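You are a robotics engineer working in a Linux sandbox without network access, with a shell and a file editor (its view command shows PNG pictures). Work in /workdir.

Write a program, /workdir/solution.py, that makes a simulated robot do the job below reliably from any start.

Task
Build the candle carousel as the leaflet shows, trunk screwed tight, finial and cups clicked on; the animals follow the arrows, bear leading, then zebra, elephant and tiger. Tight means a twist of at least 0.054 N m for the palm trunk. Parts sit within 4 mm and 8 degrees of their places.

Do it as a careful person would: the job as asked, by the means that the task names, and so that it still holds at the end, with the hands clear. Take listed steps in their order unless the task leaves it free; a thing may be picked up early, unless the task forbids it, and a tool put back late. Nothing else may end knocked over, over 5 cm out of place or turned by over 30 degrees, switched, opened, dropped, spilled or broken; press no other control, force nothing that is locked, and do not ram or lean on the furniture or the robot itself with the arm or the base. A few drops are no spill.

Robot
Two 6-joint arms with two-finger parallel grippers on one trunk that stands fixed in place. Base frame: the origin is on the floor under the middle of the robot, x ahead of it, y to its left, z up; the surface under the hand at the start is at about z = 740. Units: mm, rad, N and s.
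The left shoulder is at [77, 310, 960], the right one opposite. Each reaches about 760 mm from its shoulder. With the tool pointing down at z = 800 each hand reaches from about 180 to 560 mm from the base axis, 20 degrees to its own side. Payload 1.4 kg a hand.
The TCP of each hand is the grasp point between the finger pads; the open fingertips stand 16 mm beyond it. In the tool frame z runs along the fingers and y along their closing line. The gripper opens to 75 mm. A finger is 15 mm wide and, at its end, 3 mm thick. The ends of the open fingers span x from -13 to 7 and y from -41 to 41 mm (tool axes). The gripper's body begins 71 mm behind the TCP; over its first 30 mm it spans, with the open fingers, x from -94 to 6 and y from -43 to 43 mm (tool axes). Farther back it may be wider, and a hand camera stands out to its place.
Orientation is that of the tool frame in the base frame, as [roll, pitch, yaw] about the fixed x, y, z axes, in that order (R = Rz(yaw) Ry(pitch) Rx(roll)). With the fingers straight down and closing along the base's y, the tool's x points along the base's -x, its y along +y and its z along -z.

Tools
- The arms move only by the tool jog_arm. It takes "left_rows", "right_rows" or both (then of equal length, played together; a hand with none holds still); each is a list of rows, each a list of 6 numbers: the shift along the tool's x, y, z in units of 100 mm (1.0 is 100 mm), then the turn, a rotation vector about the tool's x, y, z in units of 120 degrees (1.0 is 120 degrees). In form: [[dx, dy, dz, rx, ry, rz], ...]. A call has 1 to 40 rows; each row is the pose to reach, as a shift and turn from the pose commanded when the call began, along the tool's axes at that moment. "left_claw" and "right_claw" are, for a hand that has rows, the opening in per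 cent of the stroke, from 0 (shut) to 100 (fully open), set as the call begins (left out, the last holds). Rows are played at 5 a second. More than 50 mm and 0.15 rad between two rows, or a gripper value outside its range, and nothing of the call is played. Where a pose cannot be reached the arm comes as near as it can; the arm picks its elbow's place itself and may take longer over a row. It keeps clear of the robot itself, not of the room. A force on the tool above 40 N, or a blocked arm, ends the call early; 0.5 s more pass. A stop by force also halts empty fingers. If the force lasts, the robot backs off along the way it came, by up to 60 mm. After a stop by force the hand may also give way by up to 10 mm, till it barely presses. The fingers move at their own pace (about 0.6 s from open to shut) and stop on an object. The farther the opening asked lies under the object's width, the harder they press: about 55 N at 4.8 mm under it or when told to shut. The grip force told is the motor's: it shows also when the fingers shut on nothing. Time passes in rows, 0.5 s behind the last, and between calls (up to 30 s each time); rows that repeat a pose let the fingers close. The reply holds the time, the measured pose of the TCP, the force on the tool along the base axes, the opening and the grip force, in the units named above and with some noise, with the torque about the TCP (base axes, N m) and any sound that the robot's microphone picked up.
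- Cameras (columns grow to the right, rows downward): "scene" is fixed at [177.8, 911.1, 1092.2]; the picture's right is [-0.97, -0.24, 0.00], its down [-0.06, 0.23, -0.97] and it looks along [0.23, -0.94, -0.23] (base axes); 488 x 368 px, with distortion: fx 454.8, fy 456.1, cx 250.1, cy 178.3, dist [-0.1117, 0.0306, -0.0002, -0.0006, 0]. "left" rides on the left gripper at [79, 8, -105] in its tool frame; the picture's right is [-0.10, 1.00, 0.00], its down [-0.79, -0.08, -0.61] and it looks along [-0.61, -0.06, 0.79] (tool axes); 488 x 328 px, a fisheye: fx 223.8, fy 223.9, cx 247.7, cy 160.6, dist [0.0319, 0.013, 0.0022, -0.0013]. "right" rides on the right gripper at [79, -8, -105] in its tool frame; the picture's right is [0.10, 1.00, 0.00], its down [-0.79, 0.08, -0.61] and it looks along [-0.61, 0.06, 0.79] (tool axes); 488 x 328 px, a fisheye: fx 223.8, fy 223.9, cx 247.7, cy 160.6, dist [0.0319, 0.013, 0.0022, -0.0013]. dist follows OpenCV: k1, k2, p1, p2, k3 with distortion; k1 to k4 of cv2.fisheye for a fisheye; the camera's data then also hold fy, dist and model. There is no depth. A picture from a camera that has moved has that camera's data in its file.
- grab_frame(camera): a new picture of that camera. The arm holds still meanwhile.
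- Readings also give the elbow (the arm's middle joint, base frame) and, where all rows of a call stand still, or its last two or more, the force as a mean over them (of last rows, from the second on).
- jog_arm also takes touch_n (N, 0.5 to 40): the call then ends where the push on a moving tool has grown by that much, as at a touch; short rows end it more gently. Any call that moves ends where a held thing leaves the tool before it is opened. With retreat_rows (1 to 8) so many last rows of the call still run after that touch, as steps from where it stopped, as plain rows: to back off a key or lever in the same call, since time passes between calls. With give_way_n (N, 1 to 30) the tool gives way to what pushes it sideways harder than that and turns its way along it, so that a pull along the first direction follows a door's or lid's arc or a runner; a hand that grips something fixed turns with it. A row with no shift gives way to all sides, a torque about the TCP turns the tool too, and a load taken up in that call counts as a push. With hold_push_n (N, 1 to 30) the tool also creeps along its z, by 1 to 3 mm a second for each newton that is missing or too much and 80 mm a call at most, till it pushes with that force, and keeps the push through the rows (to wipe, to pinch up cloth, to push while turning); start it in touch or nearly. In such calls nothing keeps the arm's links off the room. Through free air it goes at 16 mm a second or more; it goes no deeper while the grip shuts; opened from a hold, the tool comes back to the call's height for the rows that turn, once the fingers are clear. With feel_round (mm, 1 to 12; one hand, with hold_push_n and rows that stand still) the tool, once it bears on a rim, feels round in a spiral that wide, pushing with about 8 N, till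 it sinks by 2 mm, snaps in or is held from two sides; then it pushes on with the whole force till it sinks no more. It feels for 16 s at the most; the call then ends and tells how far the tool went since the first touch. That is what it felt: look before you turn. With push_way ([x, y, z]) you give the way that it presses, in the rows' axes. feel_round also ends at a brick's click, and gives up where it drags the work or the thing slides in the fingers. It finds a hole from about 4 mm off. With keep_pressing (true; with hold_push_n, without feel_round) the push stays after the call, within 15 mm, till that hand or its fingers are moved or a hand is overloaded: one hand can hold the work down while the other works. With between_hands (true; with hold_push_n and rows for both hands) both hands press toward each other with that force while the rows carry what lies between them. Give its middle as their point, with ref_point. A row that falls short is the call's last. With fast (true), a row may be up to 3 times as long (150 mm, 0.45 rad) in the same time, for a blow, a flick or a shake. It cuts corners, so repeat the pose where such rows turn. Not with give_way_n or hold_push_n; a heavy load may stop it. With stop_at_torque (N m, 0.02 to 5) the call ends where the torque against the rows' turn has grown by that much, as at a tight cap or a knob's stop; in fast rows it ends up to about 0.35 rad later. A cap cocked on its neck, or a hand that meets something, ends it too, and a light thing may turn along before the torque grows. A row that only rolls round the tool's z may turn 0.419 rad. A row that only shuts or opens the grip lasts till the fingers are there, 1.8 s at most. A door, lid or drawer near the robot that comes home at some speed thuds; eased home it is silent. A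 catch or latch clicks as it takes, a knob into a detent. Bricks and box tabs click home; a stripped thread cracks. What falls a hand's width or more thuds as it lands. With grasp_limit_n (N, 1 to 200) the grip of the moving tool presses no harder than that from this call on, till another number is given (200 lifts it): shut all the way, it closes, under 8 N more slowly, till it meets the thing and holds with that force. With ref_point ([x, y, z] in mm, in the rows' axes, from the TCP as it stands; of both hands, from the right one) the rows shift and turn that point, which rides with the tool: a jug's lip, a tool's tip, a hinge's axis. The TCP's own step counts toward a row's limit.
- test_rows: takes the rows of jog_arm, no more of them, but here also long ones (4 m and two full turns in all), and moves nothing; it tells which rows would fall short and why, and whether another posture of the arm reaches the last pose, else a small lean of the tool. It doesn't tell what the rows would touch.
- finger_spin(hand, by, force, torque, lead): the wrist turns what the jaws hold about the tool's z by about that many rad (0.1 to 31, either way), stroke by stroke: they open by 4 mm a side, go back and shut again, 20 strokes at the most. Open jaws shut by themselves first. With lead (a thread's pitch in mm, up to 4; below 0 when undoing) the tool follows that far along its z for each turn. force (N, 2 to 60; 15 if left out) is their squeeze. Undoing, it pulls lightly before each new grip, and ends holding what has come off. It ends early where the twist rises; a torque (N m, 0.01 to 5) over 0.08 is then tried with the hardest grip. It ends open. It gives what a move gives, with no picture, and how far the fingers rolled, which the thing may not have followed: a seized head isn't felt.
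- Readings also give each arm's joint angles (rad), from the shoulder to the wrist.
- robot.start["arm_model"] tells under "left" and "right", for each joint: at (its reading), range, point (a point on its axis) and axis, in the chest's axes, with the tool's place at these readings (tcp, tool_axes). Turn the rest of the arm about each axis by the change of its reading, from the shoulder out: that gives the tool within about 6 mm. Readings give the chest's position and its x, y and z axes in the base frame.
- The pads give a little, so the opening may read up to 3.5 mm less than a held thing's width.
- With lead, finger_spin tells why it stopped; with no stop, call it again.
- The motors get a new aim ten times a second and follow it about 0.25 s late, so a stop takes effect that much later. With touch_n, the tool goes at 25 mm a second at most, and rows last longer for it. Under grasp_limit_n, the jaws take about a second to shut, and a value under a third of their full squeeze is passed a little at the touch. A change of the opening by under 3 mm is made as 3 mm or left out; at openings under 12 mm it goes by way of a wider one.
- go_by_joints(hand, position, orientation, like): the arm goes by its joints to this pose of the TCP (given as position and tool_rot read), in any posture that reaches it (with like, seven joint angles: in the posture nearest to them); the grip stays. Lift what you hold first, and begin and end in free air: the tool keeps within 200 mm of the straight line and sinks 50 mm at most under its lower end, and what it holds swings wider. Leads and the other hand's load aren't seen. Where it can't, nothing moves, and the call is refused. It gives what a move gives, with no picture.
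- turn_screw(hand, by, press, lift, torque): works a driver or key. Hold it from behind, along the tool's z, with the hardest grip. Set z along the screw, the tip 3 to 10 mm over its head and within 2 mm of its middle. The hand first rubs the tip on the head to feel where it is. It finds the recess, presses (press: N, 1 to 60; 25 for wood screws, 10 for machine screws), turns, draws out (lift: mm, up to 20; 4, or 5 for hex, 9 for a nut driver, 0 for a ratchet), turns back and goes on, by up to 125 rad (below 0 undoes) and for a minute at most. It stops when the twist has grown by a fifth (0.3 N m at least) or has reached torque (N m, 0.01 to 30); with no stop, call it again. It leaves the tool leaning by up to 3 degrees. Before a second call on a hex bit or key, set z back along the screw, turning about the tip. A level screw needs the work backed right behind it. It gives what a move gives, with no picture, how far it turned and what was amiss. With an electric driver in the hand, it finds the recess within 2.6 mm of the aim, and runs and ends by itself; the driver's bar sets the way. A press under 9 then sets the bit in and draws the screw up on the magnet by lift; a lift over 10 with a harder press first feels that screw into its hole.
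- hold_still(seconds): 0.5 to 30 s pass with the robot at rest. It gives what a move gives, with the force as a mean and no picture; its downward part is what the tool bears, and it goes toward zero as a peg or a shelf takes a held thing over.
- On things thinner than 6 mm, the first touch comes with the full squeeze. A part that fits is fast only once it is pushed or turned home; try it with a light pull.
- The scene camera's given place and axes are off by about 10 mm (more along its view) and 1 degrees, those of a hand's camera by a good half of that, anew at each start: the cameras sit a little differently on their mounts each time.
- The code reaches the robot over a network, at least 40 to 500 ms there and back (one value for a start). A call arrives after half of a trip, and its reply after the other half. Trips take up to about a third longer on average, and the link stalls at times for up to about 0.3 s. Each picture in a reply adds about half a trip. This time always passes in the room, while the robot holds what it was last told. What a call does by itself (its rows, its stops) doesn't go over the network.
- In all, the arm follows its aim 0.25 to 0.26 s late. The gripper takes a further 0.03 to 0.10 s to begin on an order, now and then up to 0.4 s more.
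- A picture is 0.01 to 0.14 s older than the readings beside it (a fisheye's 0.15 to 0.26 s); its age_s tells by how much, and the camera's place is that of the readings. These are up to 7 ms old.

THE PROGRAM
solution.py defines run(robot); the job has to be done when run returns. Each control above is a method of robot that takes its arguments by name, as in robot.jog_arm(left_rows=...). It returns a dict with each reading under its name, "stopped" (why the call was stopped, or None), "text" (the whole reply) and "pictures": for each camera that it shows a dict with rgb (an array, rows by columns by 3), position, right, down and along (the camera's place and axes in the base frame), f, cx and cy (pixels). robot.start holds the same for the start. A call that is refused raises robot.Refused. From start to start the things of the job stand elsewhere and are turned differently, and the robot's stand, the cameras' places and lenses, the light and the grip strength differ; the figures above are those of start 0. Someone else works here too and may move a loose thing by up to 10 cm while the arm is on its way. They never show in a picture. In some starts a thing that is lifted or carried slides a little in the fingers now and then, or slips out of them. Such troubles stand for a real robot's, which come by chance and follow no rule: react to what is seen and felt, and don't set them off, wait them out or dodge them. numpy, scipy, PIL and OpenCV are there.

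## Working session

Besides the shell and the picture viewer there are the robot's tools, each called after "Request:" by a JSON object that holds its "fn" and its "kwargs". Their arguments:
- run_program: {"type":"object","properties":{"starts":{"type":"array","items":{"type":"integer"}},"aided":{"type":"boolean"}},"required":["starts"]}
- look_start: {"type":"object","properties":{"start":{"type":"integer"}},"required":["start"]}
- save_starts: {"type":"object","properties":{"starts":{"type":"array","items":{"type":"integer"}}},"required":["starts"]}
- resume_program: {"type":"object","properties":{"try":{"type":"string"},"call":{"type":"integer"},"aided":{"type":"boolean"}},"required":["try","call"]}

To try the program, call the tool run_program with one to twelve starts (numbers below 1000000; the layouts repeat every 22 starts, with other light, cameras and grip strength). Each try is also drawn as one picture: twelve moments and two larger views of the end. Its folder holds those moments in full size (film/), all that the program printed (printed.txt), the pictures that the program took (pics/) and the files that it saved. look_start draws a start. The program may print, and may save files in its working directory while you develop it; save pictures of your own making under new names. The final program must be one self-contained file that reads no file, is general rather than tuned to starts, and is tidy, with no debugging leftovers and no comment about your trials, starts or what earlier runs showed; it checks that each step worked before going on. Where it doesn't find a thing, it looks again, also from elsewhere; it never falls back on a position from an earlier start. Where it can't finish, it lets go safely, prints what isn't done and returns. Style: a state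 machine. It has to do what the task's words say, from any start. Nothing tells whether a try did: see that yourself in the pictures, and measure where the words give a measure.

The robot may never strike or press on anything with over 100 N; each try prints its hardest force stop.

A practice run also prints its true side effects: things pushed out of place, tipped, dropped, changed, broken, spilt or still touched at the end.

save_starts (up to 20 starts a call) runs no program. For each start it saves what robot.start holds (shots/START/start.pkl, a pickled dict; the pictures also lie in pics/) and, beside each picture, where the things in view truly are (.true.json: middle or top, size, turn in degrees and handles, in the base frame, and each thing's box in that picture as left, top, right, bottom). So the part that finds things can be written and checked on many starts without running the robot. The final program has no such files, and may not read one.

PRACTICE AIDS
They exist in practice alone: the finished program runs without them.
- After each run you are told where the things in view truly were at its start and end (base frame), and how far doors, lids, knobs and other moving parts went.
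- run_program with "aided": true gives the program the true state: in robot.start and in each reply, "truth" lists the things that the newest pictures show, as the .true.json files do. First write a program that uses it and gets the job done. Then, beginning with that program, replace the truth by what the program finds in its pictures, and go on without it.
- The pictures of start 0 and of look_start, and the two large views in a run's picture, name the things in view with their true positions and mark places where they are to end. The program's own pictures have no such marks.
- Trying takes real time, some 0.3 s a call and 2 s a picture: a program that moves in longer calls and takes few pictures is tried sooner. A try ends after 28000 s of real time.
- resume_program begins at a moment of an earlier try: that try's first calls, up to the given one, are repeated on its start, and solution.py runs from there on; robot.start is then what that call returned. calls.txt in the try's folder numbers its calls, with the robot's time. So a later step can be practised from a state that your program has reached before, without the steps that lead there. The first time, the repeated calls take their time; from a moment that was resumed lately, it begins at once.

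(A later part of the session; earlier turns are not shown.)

```bash
cd /workdir; cat src/e_see.py; cat src/e_fit.py
```

```text
# ------------------------------------------------------------ finding things

ANIMALS = ("bear", "zebra", "elephant", "tiger")
PAINTS_OF = {"base": ["brown"], "rack": ["pine"], "turntable": ["pine", "brass"], "fan": ["pine", "red"], "crown": ["green"],
             "trunk": ["brown"], "candle": ["red"], "collar": ["brass"], "finial": ["brass"], "cup": ["brass"],
             "bear": ["brown"], "zebra": ["white"], "elephant": ["grey"], "tiger": ["orange"]}
FALLEN = {"collar": [90], "cup": [67, 108, 180], "finial": [85], "candle": [90], "trunk": [90],
          **{name: [-87, 87] for name in ANIMALS}}   # the tilts, in degrees, at which a part can rest beside upright
TOPS = {"rack": [RACK_TOP, RACK_FLOOR], "base": [BASE_TOP], "turntable": [DISC_TOP]}
FOLDS = {"base": 4, "turntable": 4, "fan": 8, "crown": 6}   # how often a part repeats itself round its axis
WIDE_PARTS, LEAN = ("turntable", "fan", "crown"), 0.15      # these may lie partly on another, leaning by about so many rad
GOOD_MATCH, CLEAR_MATCH = 0.42, 0.56


def resting(name, spot, axes, floor=TABLE):
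    """A part lying or standing on a floor with its middle over a spot."""
    thing = Thing(name, [0, 0, 0], axes)
    return thing.moved(np.r_[spot[:2] - thing.middle()[:2], floor - thing.bounds()[0][2] - 1])


def spun(thing, step):
    """A part that repeats itself round its axis, in all the turns that look different."""
    return [thing.moved(axes=thing.axes @ rot_z(angle)) for angle in np.arange(0, 2 * np.pi / FOLDS[thing.name], step)]


def or_leaning(seen, shots, others):
    """A fit as it is or, if it is a poor one of a wide part, a better one with a side of the part up on something."""
    if seen.name not in WIDE_PARTS or seen.match > CLEAR_MATCH:
        return seen
    lifted = seen.moved(np.r_[seen.position[:2], TABLE + LEAN * seen.shape.box[1, 0]], np.eye(3))
    poses = [pose.moved(axes=turn(LEAN * heading(way)) @ pose.axes) for pose in spun(lifted, 0.4) for way in np.arange(8) * np.pi / 4]
    leaning = max((fit(pose, shots, doubt(4, 0.15, 2, 0.05), others) for pose in poses), key=lambda other: other.match)
    return leaning if leaning.match > max(seen.match + 0.1, CLEAR_MATCH) else seen


def is_round(name, axes):
    """Whether a part that rests so looks the same from all sides."""
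    return name not in (*ANIMALS, *FOLDS, "rack") and abs(axes[2, 2]) > 0.98


def nearest_shots(shots, point, count):
    seeing = [shot for shot in shots if in_view(shot, point[None])[0]]
    return sorted(seeing, key=lambda shot: norm(shot.place - point))[:count]


def floors_at(spot, things):
    """The heights on which something could rest at a spot."""
    floors, bare = [], True
    for thing in things:
        if thing.name in TOPS:
            gap = thing.distance(np.array([[*spot[:2], thing.position[2] + 6]]), 10)[0]
            floors += [thing.position[2] + top for top in TOPS[thing.name] if gap < 5]
            bare &= gap > -5
    return floors + [TABLE] * bool(bare)


@cache
def template(name, tilt):
    """Points on top of a resting part, and points in a band around it."""
    thing = resting(name, np.zeros(2), rot_x(np.radians(tilt)), 0.0)
    low, high = thing.bounds()
    cell = np.sqrt(np.prod((high - low)[:2])) / 10
    pad = 3 * cell + 4
    grid = np.stack(np.meshgrid(*(np.arange(a - pad, b + pad, cell) for a, b in zip(low[:2], high)),
                                np.arange(1, high[2], 1.5), indexing="ij"), -1)
    inside = thing.distance(grid.reshape(-1, 3), 5).reshape(grid.shape[:3]) < 0.8
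    tops = np.concatenate([grid[:, :, 0, :2], (inside * grid[..., 2]).max(2, keepdims=True) - 2], -1)
    off = ndimage.distance_transform_edt(~inside.any(2)) * cell
    band = tops[(off > 3) & (off < 4 + 2 * cell)]
    band[:, 2] = np.median(tops[off == 0, 2])
    return tops[off == 0], band


def silhouette(shot, things):
    mask = np.zeros(shot.rgb.shape[:2], np.uint8)
    for thing in things:
        for skin in thing.shape.skins:
            cv2.fillConvexPoly(mask, np.int32(16 * cv2.convexHull(np.float32(shot.pixels(thing.point(skin))))), 1, shift=4)
    return mask


def overlap(thing, shots):
    """How well a thing's outline and the patch of its paint cover each other in some pictures, from 0 to 1."""
    shares = []
    for shot in shots:
        outline = silhouette(shot, [thing])
        around = cv2.distanceTransform(1 - outline, cv2.DIST_L2, 3) < 0.4 * np.sqrt(outline.sum())
        painted = sum(paint_numbers(shot) == PAINT_NUMBER[paint] for paint in PAINTS_OF[thing.name]).astype(np.uint8)
        painted = cv2.erode(cv2.dilate(painted, disc(3)), disc(2))[around & ~shot.covered] > 0
        inside = outline[around & ~shot.covered] > 0
        shares.append((painted & inside).sum() / max((painted | inside).sum(), 1))
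    return np.median(shares) if shares else 0.0


class Chart:
    """Which paints the pictures agree on, over a patch of the table and at several heights."""

    CELL = np.array([3.0, 3.0, 8.0])

    def __init__(self, shots, low, high):
        self.shots = shots
        self.corner = np.r_[low, TABLE + 5]
        self.grid = np.stack(np.meshgrid(*map(np.arange, self.corner, np.r_[high, TABLE + 62], self.CELL), indexing="ij"), -1)
        self.votes = votes(shots, self.grid)

    def covers(self, point):
        return (point[:2] > self.corner[:2] + 15).all() and (point[:2] < self.grid[-1, -1, 0, :2] - 15).all()

    def field(self, name, known):
        """The votes for a part's paints, but for those that known things account for."""
        field = sum(self.votes[paint] for paint in PAINTS_OF[name])
        for thing in known:
            if set(PAINTS_OF[thing.name]) & set(PAINTS_OF[name]):
                outline = cv2.convexHull(((thing.point(thing.shape.skin) - self.corner) / self.CELL)[:, 1::-1].round().astype(np.int32))
                field[ndimage.binary_dilation(cv2.fillConvexPoly(np.zeros(field.shape[:2], np.uint8), outline, 1))] = 0
        return field

    def peaks(self, field, size, count):
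        """The middles of the strongest patches of some size."""
        blur = [size / 4 / self.CELL[0]] * 2 + [0]
        height = (ndimage.gaussian_filter(field, blur) - ndimage.gaussian_filter(field, np.multiply(blur, 2.2))).max(2)
        top = (height == ndimage.maximum_filter(height, int(size / self.CELL[0]) | 1)) & (height > 0.04)
        return self.grid[top][np.argsort(-height[top])[:count], 0]

    def poses(self, name, field, spot, known):
        """The ways a part could rest near a spot, each with how well the paints bear it out."""
        rng, found = np.random.default_rng(0), []
        for tilt in [0] + FALLEN.get(name, []):
            on, band = template(name, tilt)
            points, size = np.vstack([on, band]), np.ptp(on[:, :2])
            weights = np.r_[np.full(len(on), 1 / len(on)), np.full(len(band), -1 / len(band))]
            yaws = [0.0] if is_round(name, rot_x(np.radians(tilt))) or name in FOLDS else QUARTERS
            for floor in floors_at(spot, known):
                for yaw in yaws:
                    best = np.r_[spot[:2], yaw]
                    for spread in (1.0, 0.4, 0.15):
                        tries = best + spread * rng.uniform(-1, 1, (100, 3)) * [size / 4, size / 4, 0.7 * (len(yaws) > 1)]
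                        places = points @ rot_z(tries[:, 2]).mT + np.insert(tries[:, None, :2], 2, floor, axis=2)
                        cells = np.clip(np.round((places - self.corner) / self.CELL).astype(int), 0, np.array(field.shape) - 1)
                        scores = field[tuple(np.moveaxis(cells, -1, 0))] @ weights
                        best = tries[scores.argmax()]
                    pose = resting(name, best, rot_z(best[2]) @ rot_x(np.radians(tilt)), floor)
                    found.append((scores.max() * (1 if (tilt == 0) != (name == "finial") else 0.7), pose))
        return sorted(found, key=lambda pair: -pair[0])

    def rated(self, seen, floor):
        """Notes on a fit how well it suits the paints, how likely it is in all, and what it rests on."""
        seen.floor, seen.score = floor, overlap(seen, nearest_shots(self.shots, seen.middle(), 6))
        seen.merit = seen.match + seen.score - 0.1 * (seen.axes[2, 2] < 0.98 and seen.name != "finial")
        return seen

    def sighting(self, pose, known, rise):
        spin = 0.0 if is_round(pose.name, pose.axes) else 0.07 if pose.name in (*FOLDS, "rack") else 0.2
        seen = fit(pose, nearest_shots(self.shots, pose.middle(), 6), doubt(2.5, spin, rise), known)
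        return self.rated(seen, pose.bounds()[0][2] + 1)

    def find(self, names, known, rise=0.5):
        """The parts of these names that can be made out beside the known things."""
        sightings = []
        for name in dict.fromkeys(names):
            field = self.field(name, known)
            alike = sum(PAINTS_OF[other] == PAINTS_OF[name] for other in names)
            size = np.sqrt(np.prod(np.ptp(template(name, 0)[0][:, :2], axis=0)))
            spots = [self.poses(name, field, spot, known)[:4] for spot in self.peaks(field, size, alike + 10)]
            for poses in sorted(spots, key=lambda poses: -poses[0][0])[:alike + 3]:
                if name in FOLDS:
                    poses = [(poses[0][0], pose) for pose in spun(poses[0][1], 0.2)]
                likely = max(0.7 * poses[0][0], 0.4 * max(other[0][0] for other in spots), 0.1)
                here = [self.sighting(pose, known, rise) for score, pose in poses if score > likely]
                sightings += here
                if here and name in WIDE_PARTS and max(seen.score for seen in here) > 0.5:
                    best = max(here, key=lambda seen: seen.match)
                    sightings.append(self.rated(or_leaning(best, nearest_shots(self.shots, best.middle(), 6), known), best.floor))
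        self.sightings = sightings  # DBG
        return assign(names, [seen for seen in sightings if seen.match > 0.4])


def assign(names, sightings):
    """The best choice of one sighting for each name, no two of them at one place."""
    places = []
    for seen in sorted(sightings, key=lambda seen: -seen.merit):
        place = next((p for p in places if norm((p[0].middle() - seen.middle())[:2]) < 17), None)
        if place is None:
            places.append(place := [])
        place.append(seen)
    table = [[next((seen for seen in place if seen.name == name), None) for place in places] for name in names]
    gains = np.array([[max(seen.merit - 0.9, 0) if seen else 0 for seen in row] for row in table])
    return [table[i][j] for i, j in zip(*optimize.linear_sum_assignment(gains, maximize=True)) if gains[i, j] > 0]


def refit_all(things, shots, rise):
    for thing in things:
        prior = doubt(2, 0.0 if is_round(thing.name, thing.axes) else 0.05, rise)
        thing.take(fit(thing, nearest_shots(shots, thing.middle(), 8), prior, [t for t in things if t is not thing]))


def level_by(things, shots, calibrations):
    """Levels the arms' frames by where things were found to rest, and sets those on their floors."""
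    floors = np.array([thing.floor for thing in things])
    feet = np.array([[*thing.middle()[:2], thing.bounds()[0][2] + 1] for thing in things])
    level(shots, calibrations, feet - np.outer(floors - TABLE, UP))
    for thing in things:
        thing.position = thing.position + (thing.floor - thing.bounds()[0][2] - 1) * UP
    refit_all(things, shots, 0.3)


class Clutter:
    """Whatever the pictures show on and beside the table that is no part of the job."""

    CELL, LOW_THINGS = 6.0, 130.0
    CORNER, END = np.array([60.0, -690.0, TABLE + 2]), np.array([900.0, 660.0, TABLE + 480])

    def __init__(self, shots, things):
        def numbers(shot):
            return np.where(cv2.dilate(silhouette(shot, things), disc(4)), PAINT_NUMBER["table"], paint_numbers(shot))

        xs, ys, zs = map(np.arange, self.CORNER, self.END, [self.CELL] * 3)
        levels = np.arange(0, 170, 12.0)
        seen = votes(shots, np.stack(np.meshgrid(xs, ys, zs[0] + levels, indexing="ij"), -1), numbers)
        through = seen.pop("table")
        bare = through[..., 0] > 0.3
        front = np.argmax(bare[:, np.abs(ys) < 400].mean(1) > 0.7)
        wall = np.argmax(bare[front + 5:front + 65].mean(0) > 0.5)
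        self.front = xs[front]
        taken = ndimage.binary_opening(~bare, np.ones((3, 3)), border_value=1)
        taken[:front + 3] = taken[:, :wall + 2] = False
        blobs, count = ndimage.label(taken)
        taken &= (ndimage.mean(sum(seen.values())[..., 0], blobs, range(count + 1)) > 0.15)[blobs]
        blocked = np.cumprod(through < 0.4, 2).sum(2) * taken
        tall = ndimage.binary_opening(blocked == len(levels), np.ones((5, 5)), border_value=1) & taken
        tall &= (xs > self.front + 390)[:, None]
        tall = ndimage.binary_propagation(tall & (xs > self.front + 520)[:, None], mask=tall)
        self.heights = ndimage.grey_dilation(np.minimum(12.0 * blocked, self.LOW_THINGS), 3)
        self.heights[ndimage.binary_dilation(tall, iterations=2, mask=taken)] = self.heights[:, :wall] = np.inf
        self.field = np.float32(ndimage.distance_transform_edt(zs - TABLE > self.heights[..., None]) - 0.5) * self.CELL

    def distance(self, points, limit):
        cells = ((points - self.CORNER) / self.CELL).clip(0, np.array(self.field.shape) - 1).T
        distance = self.field[tuple(np.int32(cells + 0.5))].astype(float)
        near = distance < limit + self.CELL
        distance[near] = ndimage.map_coordinates(self.field, cells[:, near], order=1)
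        return np.minimum(distance, limit)

# -------------------------------------------- fitting shapes to the pictures

TONES = np.array([[0.35, 0.45, 0.2], [1.3, -1.3, 0], [0.0, 1.0, -1.0]], np.float32)   # lightness and two hues
SAMPLE = 0.5                                                                          # pixels
SWELL = 0.4                                                                           # pixels
SPREAD = np.random.default_rng(0).normal(size=(1200, 6))


def sample(image, pixels):
    pixels = pixels.astype(np.float32)
    flat = cv2.remap(image, pixels[..., 0].reshape(len(pixels), -1), pixels[..., 1].reshape(len(pixels), -1),
                     cv2.INTER_LINEAR, borderMode=cv2.BORDER_REPLICATE)
    return flat.reshape(pixels.shape[:-1] + image.shape[2:])


def in_view(shot, points):
    """Which points lie inside the picture and are not behind the hand."""
    pixels = np.round(shot.pixels(points)).astype(int)
    inside = ((pixels > 2) & (pixels < shot.lens.size - 3)).all(-1)
    pixels = np.clip(pixels, 0, shot.lens.size - 1)
    in_hand = (points - shot.tcp) @ shot.tool
    before_fingers = (norm(in_hand) < 70) & ((np.abs(in_hand[..., 1]) < shot.width / 2 + 1.5) | (in_hand[..., 0] > FINGER_FRONT))
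    return inside & (~shot.covered[pixels[..., 1], pixels[..., 0]] | before_fingers)


def unhidden(place, points, things):
    """Which points none of the things hides from a camera's place."""
    seen, ways = np.ones(len(points), bool), unit(place - points)
    for thing in things:
        offsets = thing.middle() - points
        aside = offsets - ways * np.clip((offsets * ways).sum(1), 0, SIGHT_STEPS[-1])[:, None]
        rows = np.flatnonzero(seen & (norm(aside) < norm(np.ptp(thing.shape.box, axis=0)) / 2))
        if len(rows):
            seen[rows] = ~thing.hides(points[rows], ways[rows])
    return seen


def visible_edges(shot, thing, others):
    """The middles and runs of the bits of a thing's edges that a picture shows, and for its outline the way outward."""
    edges = thing.shape.edges
    to_camera = (shot.place - thing.position) @ thing.axes - edges[:, 0]
    facing = np.einsum("nki,ni->nk", edges[:, 2:], to_camera) > 0
    rim = facing[:, 0] != facing[:, 1]
    edges, rim = (rows[rim | (facing[:, 0] & thing.shape.sharp)] for rows in (edges, rim))
    points = thing.point(edges[:, 0])
    keep = in_view(shot, points)
    stride = keep.sum() // 260 + 1
    edges, points, rim = edges[keep][::stride] @ thing.axes.T, points[keep][::stride], rim[keep][::stride]
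    outward = unit(edges[:, 2] + edges[:, 3])
    keep = unhidden(shot.place, points + 0.3 * outward, [thing] + others)
    return points[keep], stride * edges[keep, 1], (outward * rim[:, None])[keep]


class Trace:
    """How sharply a picture changes on short lines across the edges that a thing would show there."""

    def __init__(self, shot, points, runs, outward, pivot, reach):
        sight = points.mean(0) - shot.place
        self.wobble = linalg.block_diag(shot.doubt + (0.2 + 0.002 * norm(sight)) ** 2 * np.eye(3) + 0.012 ** 2 * np.outer(sight, sight),
                                        SWELL ** 2)
        self.scale = shot.lens.focal[0] / norm(sight)  # DBG
        pixels = shot.pixels(points)
        run = shot.pixels(points + runs / 2) - shot.pixels(points - runs / 2)
        along = unit(run)
        self.across = along[:, ::-1] * [1, -1]
        self.weights = np.minimum(norm(run), 3.0) / 3
        shifts = np.stack([((shot.pixels(points + 0.1 * e) - pixels) * self.across).sum(1) for e in np.eye(3)], 1) * 10
        self.slopes = np.c_[shifts, np.cross(points - pivot, shifts), np.sign((shifts * outward).sum(1))]
        self.offsets = np.arange(-reach, reach + SAMPLE / 2, SAMPLE)
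        lines = pixels[:, None] + self.across[:, None] * self.offsets[:, None]
        colour = sum(sample(shot.rgb, lines + k * along[:, None]).astype(np.float32) for k in (-1, 0, 1)) / 3
        change = norm(ndimage.gaussian_filter1d(np.log(colour + 25) @ TONES.T, 1.3, axis=1, order=1)) / SAMPLE
        self.strength = change / (change + 0.07)
        self.strength[sample(shot.covered.view(np.uint8), lines) > shot.covered.view(np.uint8)[
            tuple(np.round(pixels[:, ::-1]).astype(int).T)][:, None]] = 0.2
        middle = self.strength[:, 1:-1]
        rise, fall = middle - self.strength[:, :-2], middle - self.strength[:, 2:]
        clarity = ((rise > 0) & (fall >= 0)) * np.clip(middle - 0.15, 0, 0.45) / 0.45
        peaks = np.arange(len(middle))[:, None], np.argsort(-clarity, axis=1)[:, :int(reach / 3) + 2]
        self.clarity, rise, fall = clarity[peaks], rise[peaks], fall[peaks]
        self.places = self.offsets[peaks[1] + 1] + SAMPLE / 2 * np.clip((rise - fall) / np.maximum(rise + fall, 1e-6), -1, 1)

    def scores(self, steps, blur):
        """How well the edges would lie after each of some small moves."""
        table = ndimage.gaussian_filter1d(self.strength, blur / SAMPLE, axis=1)
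        table -= ndimage.gaussian_filter1d(self.strength, (2 * blur + 1.5) / SAMPLE, axis=1)
        rows = np.arange(len(table))[::2]
        index = (steps @ self.slopes[rows, :6].T / SAMPLE).astype(np.float32) + np.float32(len(self.offsets) / 2)
        return table.take(index.clip(0, len(self.offsets) - 1).astype(np.int32) + rows * len(self.offsets)) @ self.weights[rows]

    def nearest(self, step, width):
        """For each line the offset of the edge nearest to where a move puts it, and how clear that edge is."""
        merit = self.clarity * np.exp(-0.5 * ((self.places - (self.slopes @ step)[:, None]) / width) ** 2)
        best = np.arange(len(merit)), merit.argmax(1)
        return self.places[best], merit[best]

    def equations(self, step, width):
        """Normal equations for the move, from the edges nearest to where a move puts them."""
        offsets, merit = self.nearest(step, width)
        weighted = self.slopes.T * merit * self.weights / 0.6 ** 2
        return weighted @ self.slopes, weighted @ offsets


def refine(traces, step, stiffness, total):
    """Pulls a move onto the edges; gives merit, move and stiffness.

    Each picture may sit a little off, and may show the outline a little swollen or shrunk.
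    """
    free, moves = [0, 1, 2, 6], np.zeros((len(traces), 7))
    moves[:, :6] = step
    for width in (1.5, 1.0, 0.8):
        normals, targets = map(np.array, zip(*(t.equations(move, width) for t, move in zip(traces, moves))))
        give = np.linalg.inv(normals[:, free][..., free] + np.linalg.inv([t.wobble for t in traces]))
        ease = normals[:, :6, free] @ give
        normal = (normals[:, :6, :6] - ease @ normals[:, free, :6]).sum(0) + stiffness
        step = np.linalg.solve(normal, (targets[:, :6] - np.matvec(ease, targets[:, free])).sum(0) - stiffness @ total)
        moves[:] = np.r_[step, 0]
        moves[:, free] += np.matvec(give, targets[:, free] - normals[:, free, :6] @ step)
    refine.fat = np.mean([m[6] / t.scale for m, t in zip(moves, traces)])  # DBG
    return sum(t.nearest(move, 0.8)[1] @ t.weights for t, move in zip(traces, moves)), step, normal


def doubt(shift, turn_z=0.0, rise=None, tilt=0.0):
    """A covariance of a pose: shifts in mm, turns in rad."""
    return np.diag([shift, shift, shift if rise is None else rise, tilt, tilt, turn_z]) ** 2 + 1e-10 * np.eye(6)


def fit(thing, shots, prior, others=(), pivot=None):
    """The pose near a thing's own that suits the pictures best.

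    The result carries its covariance and its match: the share of its edges that the pictures bear out.
    """
    pivot = thing.middle() if pivot is None else pivot
    root, stiffness = np.linalg.cholesky(prior), np.linalg.inv(prior)
    total, posed = np.zeros(6), thing.moved()
    posed.match, posed.evidence, posed.covariance = 0.0, 0.0, prior
    for search in (1.0, 0.25, 0.0):
        centre = pivot + total[:3]
        traces = []
        for shot in shots:
            points, runs, outward = visible_edges(shot, posed, list(others))
            if len(points) >= 8:
                scale = shot.lens.focal[0] / norm(points - shot.place).min()
                swing = np.sqrt(prior.diagonal()[:3].max() + prior.diagonal()[3:].max() * norm(points - centre).max() ** 2)
                traces.append(Trace(shot, points, runs, outward, centre, np.ceil(4 + min(2.5 * search * swing * scale, 26))))
        if not traces:
            return posed
        starts = [np.zeros(6)]
        if search:
            steps = search * SPREAD[:int(search * len(SPREAD))] @ root.T
            lines = np.vstack([t.slopes[:, :6] for t in traces])
            apart = lines.T @ lines / len(lines)
            scores = sum(t.scores(steps, np.clip(search * np.sqrt(np.trace(apart @ prior)) / 5, 0.4, 1.5)) for t in traces)
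            for _ in range(5 if search == 1 else 2):
                starts.append(steps[np.argmax(scores)])
                scores[((steps - starts[-1]) @ apart * (steps - starts[-1])).sum(1) < 1.5] = -np.inf
        merit, step, normal = max((refine(traces, start, stiffness, total) for start in starts),
                                  key=lambda r: r[0] * (1 - 0.01 * (total + r[1]) @ stiffness @ (total + r[1])))
        total += step
        posed = thing.moved(pivot + total[:3] + turn(total[3:]) @ (thing.position - pivot), turn(total[3:]) @ thing.axes)
        posed.evidence = sum(t.weights.sum() for t in traces)
        posed.match, posed.covariance = merit / posed.evidence, np.linalg.inv(normal)
        posed.fat = refine.fat  # DBG
    return posed


def best_fit(guesses, shots, others=(), pivot=None):
    """Fits poses, each with its doubt; a later one has to suit clearly better to be taken."""
    best = None
    for pose, prior in guesses:
        seen = fit(pose, shots, prior, others, pivot)
        if best is None or seen.match > best.match + 0.05:
            best = seen
    return best
```

```bash
cd /workdir; cat src/h_plan.py
```

```text
# ------------------------------------------------- planning grips and moves

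SPINS = rot_z(np.radians(np.arange(0, 360, 10)))
PAD_POINTS = np.array([(0, 0, 3), (0, 0, 7), (1.5, 0, 11)])   # where the pads may meet a part, in the tool's axes
PICK_SLACK, DROP_SLACK = 14.0, 8.0   # how much wider than a part the fingers stand, mm
LIFTS = (0, 25)                      # the heights over a loose part at which the hand needs room, mm
EXTRA_MOVE = 6.0                     # the cost of setting a part down on the way
AWKWARD = 8.0                        # a part that costs more to pick is first brought nearer
TRAIL = 153.0                        # the towed base swivels about a point this far behind the cup, mm

# The leaflet's steps, and how many parts each takes.
STEPS = {"collar": 1, "turntable": 1, **dict.fromkeys(ANIMALS, 1), "trunk": 1, "crown": 1, "fan": 1, "finial": 1,
         "cup": 4, "candle": 4}

# Where a part is gripped: heights over its underside, and its width there.
GRIPS = {"collar": ((9, 12), 20), "turntable": ((25,), 20), "trunk": ((60, 50, 38), 17.5), "crown": ((16.5, 19), 16),
         "fan": ((21, 24), 22), "finial": ((15.5,), 20.5), "cup": ((23, 26), 17.5), "candle": ((43, 31), 13),
         **{name: ((24,), 13) for name in ANIMALS}}

# A fallen animal is stood up by its ends: the height, the middle and the length at which they are gripped.
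END_GRIPS = {"bear": (24, 3.0, 38.5), "zebra": (6, 0.0, 30.0), "elephant": (20, 2.5, 39.5), "tiger": (26, 1.7, 41.0)}

# The thing that takes a part, how high over its underside, how far the part goes down from its first touch,
# and how much of that it may slide by itself.
FITS = {"collar": ("base", BASE_TOP, 42, 30), "turntable": ("base", 34, 26, 12),
        **{name: ("turntable", POCKET_FLOOR, 7, 0) for name in ANIMALS},
        "trunk": ("turntable", 34, 9, 4), "crown": ("trunk", 70, 60, 45), "fan": ("trunk", 92, 38, 24),
        "finial": ("fan", 29, 9, 1), "cup": ("base", BASE_TOP, 9, 2), "candle": ("cup", 14, 16, 5)}


class Seat:
    """The place of a part on the thing that takes it."""

    def __init__(self, name, host, offset=(0, 0, 0), yaw=0.0):
        self.name, self.host, self.yaw, self.cost = name, host, yaw, 0.0
        _, height, self.depth, self.slide = FITS[name]
        self.position = height * UP + offset
        self.lifts = self.slide, self.depth + 14

    def thing(self, host=None):
        host = host or self.host
        return Thing(self.name, host.point(self.position), rot_z(host.yaw() + self.yaw))


def pocket(name, turntable, angle):
    """An animal's seat; it faces anticlockwise, as the arrows do."""
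    return Seat(name, turntable, POCKET_RADIUS * heading(angle), angle + np.pi / 2)


def free_seats(room, name):
    """The seats that the next part of some name may take."""
    hosts = [thing for thing in room.carousel() if thing.name == FITS[name][0]]
    if name == "turntable":
        return [Seat(name, base, yaw=bearing(base.position - SHOULDER["right"]) + np.pi / 4 - base.yaw()) for base in hosts]
    if name in ANIMALS:
        placed = [thing for thing in room.carousel() if thing.name in ANIMALS]
        angles = [bearing(other.seat.position) + (ANIMALS.index(other.name) - ANIMALS.index(name)) * np.pi / 2 for other in placed]
        return [pocket(name, hosts[0], angle) for angle in angles[:1] or QUARTERS]
    offsets = STUD_RADIUS * heading(QUARTERS + np.pi / 4) if name == "cup" else np.zeros((1, 3))
    seats = [Seat(name, host, offset) for host in hosts for offset in offsets]
    return [seat for seat in seats
            if all(norm(seat.thing().position - other.position) > 20 for other in room.named(name) if other.seat)]


class Holds:
    """Ways to hold a part: its places and axes in the tool's axes, its width, and how poor each way is."""

    def __init__(self, name, positions, axes, widths, costs, spins=SPINS, spare=1.0):
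        self.name, self.positions, self.axes, self.widths, self.costs = name, positions, axes, widths, costs
        self.spins, self.spare = spins[:1] if name in ANIMALS else spins, spare

    @classmethod
    @cache
    def of(cls, name, fallen=False):
        """The usual holds, square to the part."""
        heights, width = GRIPS[name]
        grips = [(height * UP, spin, width, 0.8 * k) for k, height in enumerate(heights)
                 for spin in ((0, np.pi) if name in ANIMALS else (0,))]
        if fallen:
            height, middle, length = END_GRIPS[name]
            grips += [(np.array([middle, 0, height]), spin, length, 0.0) for spin in (-np.pi / 2, np.pi / 2)]
        rows = [(pad - point @ tool_axes(spin, pitch), tool_axes(spin, pitch).T, width,
                 cost + (pad[2] / 8) ** 2 + 0.8 * (pitch - 0.2) ** 2)
                for point, spin, width, cost in grips for pitch in np.radians(np.arange(-175, 181, 5)) for pad in PAD_POINTS]
        holds = cls(name, *map(np.array, zip(*rows)))
        balls = np.array([hand_balls("right", width + 5) for width in holds.widths])
        gaps = SHAPES[name].distance(((balls[..., :3] - holds.positions[:, None]) @ holds.axes - UP).reshape(-1, 3))
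        return holds.only((gaps.reshape(len(rows), -1) > balls[..., 3] * 1.2).all(1))

    @classmethod
    def at(cls, part):
        """The usual holds for a part as it rests."""
        return cls.of(part.name, part.name in ANIMALS and part.axes[2, 2] < 0.7)

    @classmethod
    def stretched(cls, room, part, skip=()):
        """The best holds by the fingers' very ends, askew or from end to end if need be, for a part that is hard to reach."""
        (height, *_), width = GRIPS[part.name]
        leans = slice(7, 68, 3) if part.position[0] > 300 else slice(-45, 31, 5)
        yaw, lean, roll = np.radians(np.mgrid[-90:91:6, leans, -48:49:8].reshape(3, -1))
        tools = tool_axes(yaw, lean) @ rot_z(roll)
        closing, middle = np.abs(tools[:, :, 1] @ part.axes), part.shape.box.mean(0)
        if part.name in ANIMALS:
            grips = [([x, 0, height + 3], np.arccos(closing[:, 1]) / 0.35, abs(x) / 9) for x in (-9, 0, 9)]
            grips += [([middle[0], 0, height + 2], np.arccos(closing[:, 0]) / 0.2, 0.0)]
        elif abs(part.axes[2, 2]) < 0.7 and part.shape.height < 35:
            grips = [(middle, np.abs(tools[:, 2, 1]) / 0.4, 0.0)]
        else:
            grips = [([0, 0, height + 3], np.arcsin(closing[:, 2]) / 0.6, 0.0)]
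        skin, rows = np.vstack([solid.skin(2.5) for solid in part.shape.solids]), []
        for point, askew, cost in grips:
            for pad in np.vstack([PAD_POINTS[1:], PAD_POINTS[-1] + [[0, -4, 0], [0, 4, 0]]]):
                reached = np.any([arm.solve(part.point(point) - tools @ pad, tools)[1] for arm in room.arms], 0)
                for row in np.flatnonzero(reached & (askew < 1)):
                    axes = tools[row].T @ part.axes
                    x, y, z = (pad * [1, 0, 1] + (skin - point) @ axes.T).T
                    between = y[(z < 16) & (x < FINGER_FRONT) & (x > np.interp(-z, -FINGER[:, 0], FINGER[:, 1]))]
                    rows.append((pad - axes @ point - [0, (between.min() + between.max()) / 2, 0], axes,
                                 max(width, 3 * np.ceil(np.ptp(between) / 3)),
                                 cost + (pad[2] / 8) ** 2 + abs(pad[1]) + 8 * askew[row] ** 2 + 0.3 * max(np.ptp(between) - width, 0)))
        if not rows:
            raise Trouble(f"the {part.name} is out of reach")
        holds = cls(part.name, *map(np.array, zip(*rows)), SPINS[:1])
        costs = np.full(len(rows), np.inf)
        for chunk in np.array_split(np.argsort(holds.costs), len(rows) // 1000 + 1):
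            if np.isfinite(costs).sum() < 100:
                costs[chunk] = holds.only(chunk).rate(room, part, PICK_SLACK, LIFTS, skip).min(0)
        return holds.only(np.argsort(costs)[:30], SPINS)

    def only(self, rows, spins=None):
        return Holds(self.name, self.positions[rows], self.axes[rows], self.widths[rows], self.costs[rows],
                     self.spins if spins is None else spins)

    @classmethod
    def single(cls, held, spins=SPINS, leans=(0.0,)):
        """One settled hold; the part may get to its place with some leans about the fingers' closing line."""
        ones = np.ones(len(leans))
        return cls(held.name, np.outer(ones, held.position), rot_y(np.array(leans)) @ held.axes, held.width * ones,
                   80 * np.abs(leans), spins, spare=0.0)

    def thing(self, row):
        held = Thing(self.name, self.positions[row], self.axes[row])
        held.width = self.widths[row]
        return held

    def options(self, room, arm, thing, slack, lifts, skip=(), push=0.0):
        """For each hold and each turn about the part's axis: the cost, place and axes of the hand."""
        tools = (thing.axes @ self.spins)[None] @ self.axes.mT[:, None]
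        places = thing.position - np.matvec(tools, self.positions[:, None])
        costs = np.where((tools[..., 2, 2] < 0.1) & (tools[..., 2, 0] < 0.75) & (np.abs(tools[..., 2, 1]) < 0.6),
                         10 * tools[..., 2, 1] ** 2 + self.costs[:, None] / 2, np.inf)
        for width in np.unique(self.widths):
            for lift in lifts:
                left = np.isfinite(costs) & (self.widths == width)[:, None]
                costs[left] += room.rate(arm, places[left] + lift * UP, tools[left], width + slack, skip,
                                         push * (lift == lifts[0]), self.spare) / len(lifts)
        return costs, places, tools

    def rate(self, room, thing, slack, lifts, skip=(), push=0.0):
        """For each arm and hold the cost of having the part at a place, and at heights over it."""
        return np.array([self.options(room, arm, thing, slack, lifts, skip, push)[0].min(1) for arm in room.arms])


def rests_for(room, part, attitudes=None):
    """Poses in which a part can be set down on the table; unless attitudes are given, upright or on the way there."""
    tilts = [tilt for tilt in FALLEN.get(part.name, []) if tilt < 180 and part.axes[2, 2] < 0.9]
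    attitudes = attitudes or list(rot_x(np.radians([0] + tilts)))
    return [resting(part.name, spot, rot_z(yaw) @ axes) for spot in room.free_spots(part) for axes in attitudes
            for yaw in (np.arange(7) * 2 * np.pi / 7 if part.name in ANIMALS or axes[2, 2] < 0.9 else [0.0])]


def shunning(holds, shunned):
    """Extra costs for the holds that resemble those that have failed."""
    costs = np.zeros((len(SIDES), len(holds.axes)))
    for side, held in shunned:
        costs[SIDES.index(side)] += 3 * np.exp(-(norm(turn_between(holds.axes, held.axes[None])) / 0.25) ** 2)
    return costs


def plan_transfer(room, part, seats, shunned):
    """The first move of the best way to bring a part to one of some seats, over rests on the table if need be.

    Gives the part, the arm, the hold and where the part is to go.
    """
    holds = Holds.at(part)
    start = holds.rate(room, part, PICK_SLACK, LIFTS) + shunning(holds, shunned)
    if start.min() > AWKWARD and (part not in room.fetched or np.isinf(start.min())):
        return plan_fetch(room, part, shunned)
    stops, by_ends = list(seats), np.where(holds.widths > GRIPS[part.name][1], np.inf, 0)
    costs = [holds.rate(room, seat.thing(), DROP_SLACK, seat.lifts, [part]) + seat.cost + by_ends for seat in seats]
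    onward = np.min(costs, 0)
    if (start + onward).min() > start.min() + onward.min() + EXTRA_MOVE:
        rests = rests_for(room, part)
        at_rest = np.array([holds.rate(room, rest, PICK_SLACK, LIFTS, [part]) for rest in rests])
        for _ in range(2):
            to_go = (at_rest + onward).min((1, 2)) + EXTRA_MOVE
            onward = np.minimum(onward, (at_rest + to_go[:, None, None]).min(0))
        stops += rests
        costs += list(at_rest + to_go[:, None, None])
    total = start + np.array(costs)
    stop, side, row = np.unravel_index(total.argmin(), total.shape)
    trace("plan", part.name, part.position, total.min(), "start", start[side, row], SIDES[side], yp(holds.axes[row].T), holds.positions[row], "->", stops[stop].thing().position if stop < len(seats) else ("rest", stops[stop].position))
    if not np.isfinite(total.min()):
        raise Trouble(f"no hand can bring the {part.name} to its place")
    return part, room.arms[side], holds.thing(row), stops[stop]


def plan_fetch(room, part, shunned, waiting=()):
    """The move that brings a part, as it rests, to a handy spot; or the same for a loose part that is in its way."""
    holds = Holds.stretched(room, part)
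    start = holds.rate(room, part, PICK_SLACK, LIFTS) + shunning(holds, shunned)
    if not np.isfinite(start.min()):
        return plan_fetch(room, in_the_way(room, part, waiting), shunned, (*waiting, part))
    rests = rests_for(room, part, [part.axes if abs(part.axes[2, 2]) < 0.9 else np.diag(np.sign([1, *part.axes[[2, 2], 2]]))])
    total = np.array([start + holds.rate(room, rest, DROP_SLACK, np.add(LIFTS, 1), [part]) for rest in rests])
    for stop in np.argsort(total.min((1, 2)))[:8]:
        total[stop] += Holds.at(part).rate(room, rests[stop], PICK_SLACK, LIFTS, [part]).min() - 100
    stop, side, row = np.unravel_index(total.argmin(), total.shape)
    trace("fetch", part.name, part.position, total.min() + 100, "start", start[side, row], SIDES[side], "width", holds.widths[row], "hold", holds.costs[row], "->", rests[stop].position)
    if not np.isfinite(total.min()):
        raise Trouble(f"no hand can bring the {part.name} nearer")
    return part, room.arms[side], holds.thing(row), rests[stop]


def in_the_way(room, part, waiting):
    """A loose part that keeps the hands from another; tall ones are moved only if nothing else helps."""
    loose = [thing for thing in room.things if thing.name in STEPS and not thing.seat and thing not in (part, *waiting)]
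    for movable in ([thing for thing in loose if thing.shape.height < 50], loose):
        holds = Holds.stretched(room, part, movable)
        if np.isfinite(holds.rate(room, part, PICK_SLACK, LIFTS, movable).min()):
            near = [thing for thing in movable if norm(thing.position - part.position) < 260]
            return max(near, key=lambda thing: holds.only([0]).rate(room, part, PICK_SLACK, LIFTS, set(movable) - {thing}).min())
    raise Trouble(f"no hand can get at the {part.name}")


def stranded(room):
    """A loose part that the carousel will make hard to get at by the time that its turn comes, or None."""
    base, later = room.named("base")[0], Room(room.arms)
    later.clutter, built = room.clutter, []
    for name, height, names in (("turntable", 34, (*ANIMALS, "trunk")), ("trunk", 68, ("crown",)), ("crown", 138, ("fan",)),
                                ("fan", 160, ("finial",)), ("finial", 189, ("cup", "candle"))):
        built.append(Thing(name, base.position + height * UP, shape=MANNED_TURNTABLE if name == "turntable" else None))
        later.things = built + [thing for thing in room.things if thing.name not in [other.name for other in built]]
        for part in room.things:
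            if part.name in names and not part.seat and part not in room.fetched:
                if Holds.at(part).rate(later, part, PICK_SLACK, LIFTS).min() > AWKWARD - 3:
                    before, after = (Holds.stretched(r, part).rate(r, part, PICK_SLACK, LIFTS).min() for r in (room, later))
                    if before + 1 < after:
                        return part
    return None


def price_pockets(room, seats):
    """Charges each of the bear's seats with the trouble that the animals behind it will then give."""
    for k, name in enumerate(ANIMALS[1:], 1):
        for animal in room.named(name):
            holds = Holds.of(name)
            start = holds.rate(room, animal, PICK_SLACK, LIFTS)
            for seat in seats:
                behind = pocket(name, seat.host, bearing(seat.position) - k * np.pi / 2)
                seat.cost += min((start + holds.rate(room, behind.thing(), DROP_SLACK, behind.lifts)).min(), EXTRA_MOVE + 4)


def plan_grip(room, part, push, shunned):
    """The arm and the hold that suit best for pushing down on a seated part."""
    holds = Holds.of(part.name)
    costs = holds.rate(room, part, DROP_SLACK, (0, 14), push=push) + shunning(holds, shunned)
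    side, row = np.unravel_index(costs.argmin(), costs.shape)
    trace("grip plan", part.name, costs.min(), SIDES[side], yp(holds.axes[row].T), holds.positions[row])
    if not np.isfinite(costs.min()):
        raise Trouble(f"no hand can push on the {part.name}")
    return room.arms[side], holds.thing(row)


def plan_strokes(room, trunk, push):
    """The arm, the hold, the hand's first axes and the angle of the longest clockwise stroke about the trunk."""
    holds = Holds.of("trunk")
    costs, _, tools = map(np.array, zip(*(holds.options(room, arm, trunk, PICK_SLACK, (0,), push=push) for arm in room.arms)))
    costs[:, np.abs(holds.axes[:, 2, 2]) < 0.75] = np.inf
    for steps in (11, 8, 5):
        along = sum(np.roll(costs, k, 2) for k in range(steps + 1))
        best = side, row, _ = np.unravel_index(along.argmin(), along.shape)
        if np.isfinite(along[best]):
            trace("strokes", SIDES[side], yp(tools[best]), holds.positions[row], steps, along[best] / (steps + 1))
            return room.arms[side], holds.thing(row), tools[best], steps * 2 * np.pi / len(SPINS)
    raise Trouble("no hand has room to turn the trunk")


def plan_tow(room, base):
    """The clicked cup and the free shift by which the base is best drawn into handy range."""
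    cups = [cup for cup in room.named("cup") if cup.fast]
    ways, lengths = heading(np.radians(np.arange(160, 270, 10))), np.arange(0, 150, 10.0)
    places = base.position + ways[:, None] * lengths[:, None]
    leeway = room.leeway(places[:, :, None] + 98 * heading(np.arange(36) * np.pi / 18), room.carousel()).min(2)
    free = np.logical_and.accumulate(leeway > np.minimum(leeway[:, :1] - 3, 25), 1)
    askew = np.array([np.arccos(ways @ unit((cup.position - base.position) * [1, 1, 0])) for cup in cups])
    costs = np.where(free, np.maximum(range_of(places) - HANDY_RANGE, 0), np.inf) + lengths * (0.2 + askew[..., None] ** 2)
    cup, way, length = np.unravel_index(costs.argmin(), costs.shape)
    return cups[cup], ways[way] * lengths[length]


def towed(base, cup, shift):
    """Where the base gets to when a cup on it is drawn along a straight line."""
    lead = bearing(cup.position - base.position)
    askew = wrap(lead - bearing(shift))
    swing = rot_z(2 * np.arctan(np.tan(askew / 2) * np.exp(-norm(shift) / TRAIL)) - askew)
    return base.moved(cup.position + shift + swing @ (base.position - cup.position), swing @ base.axes)
```

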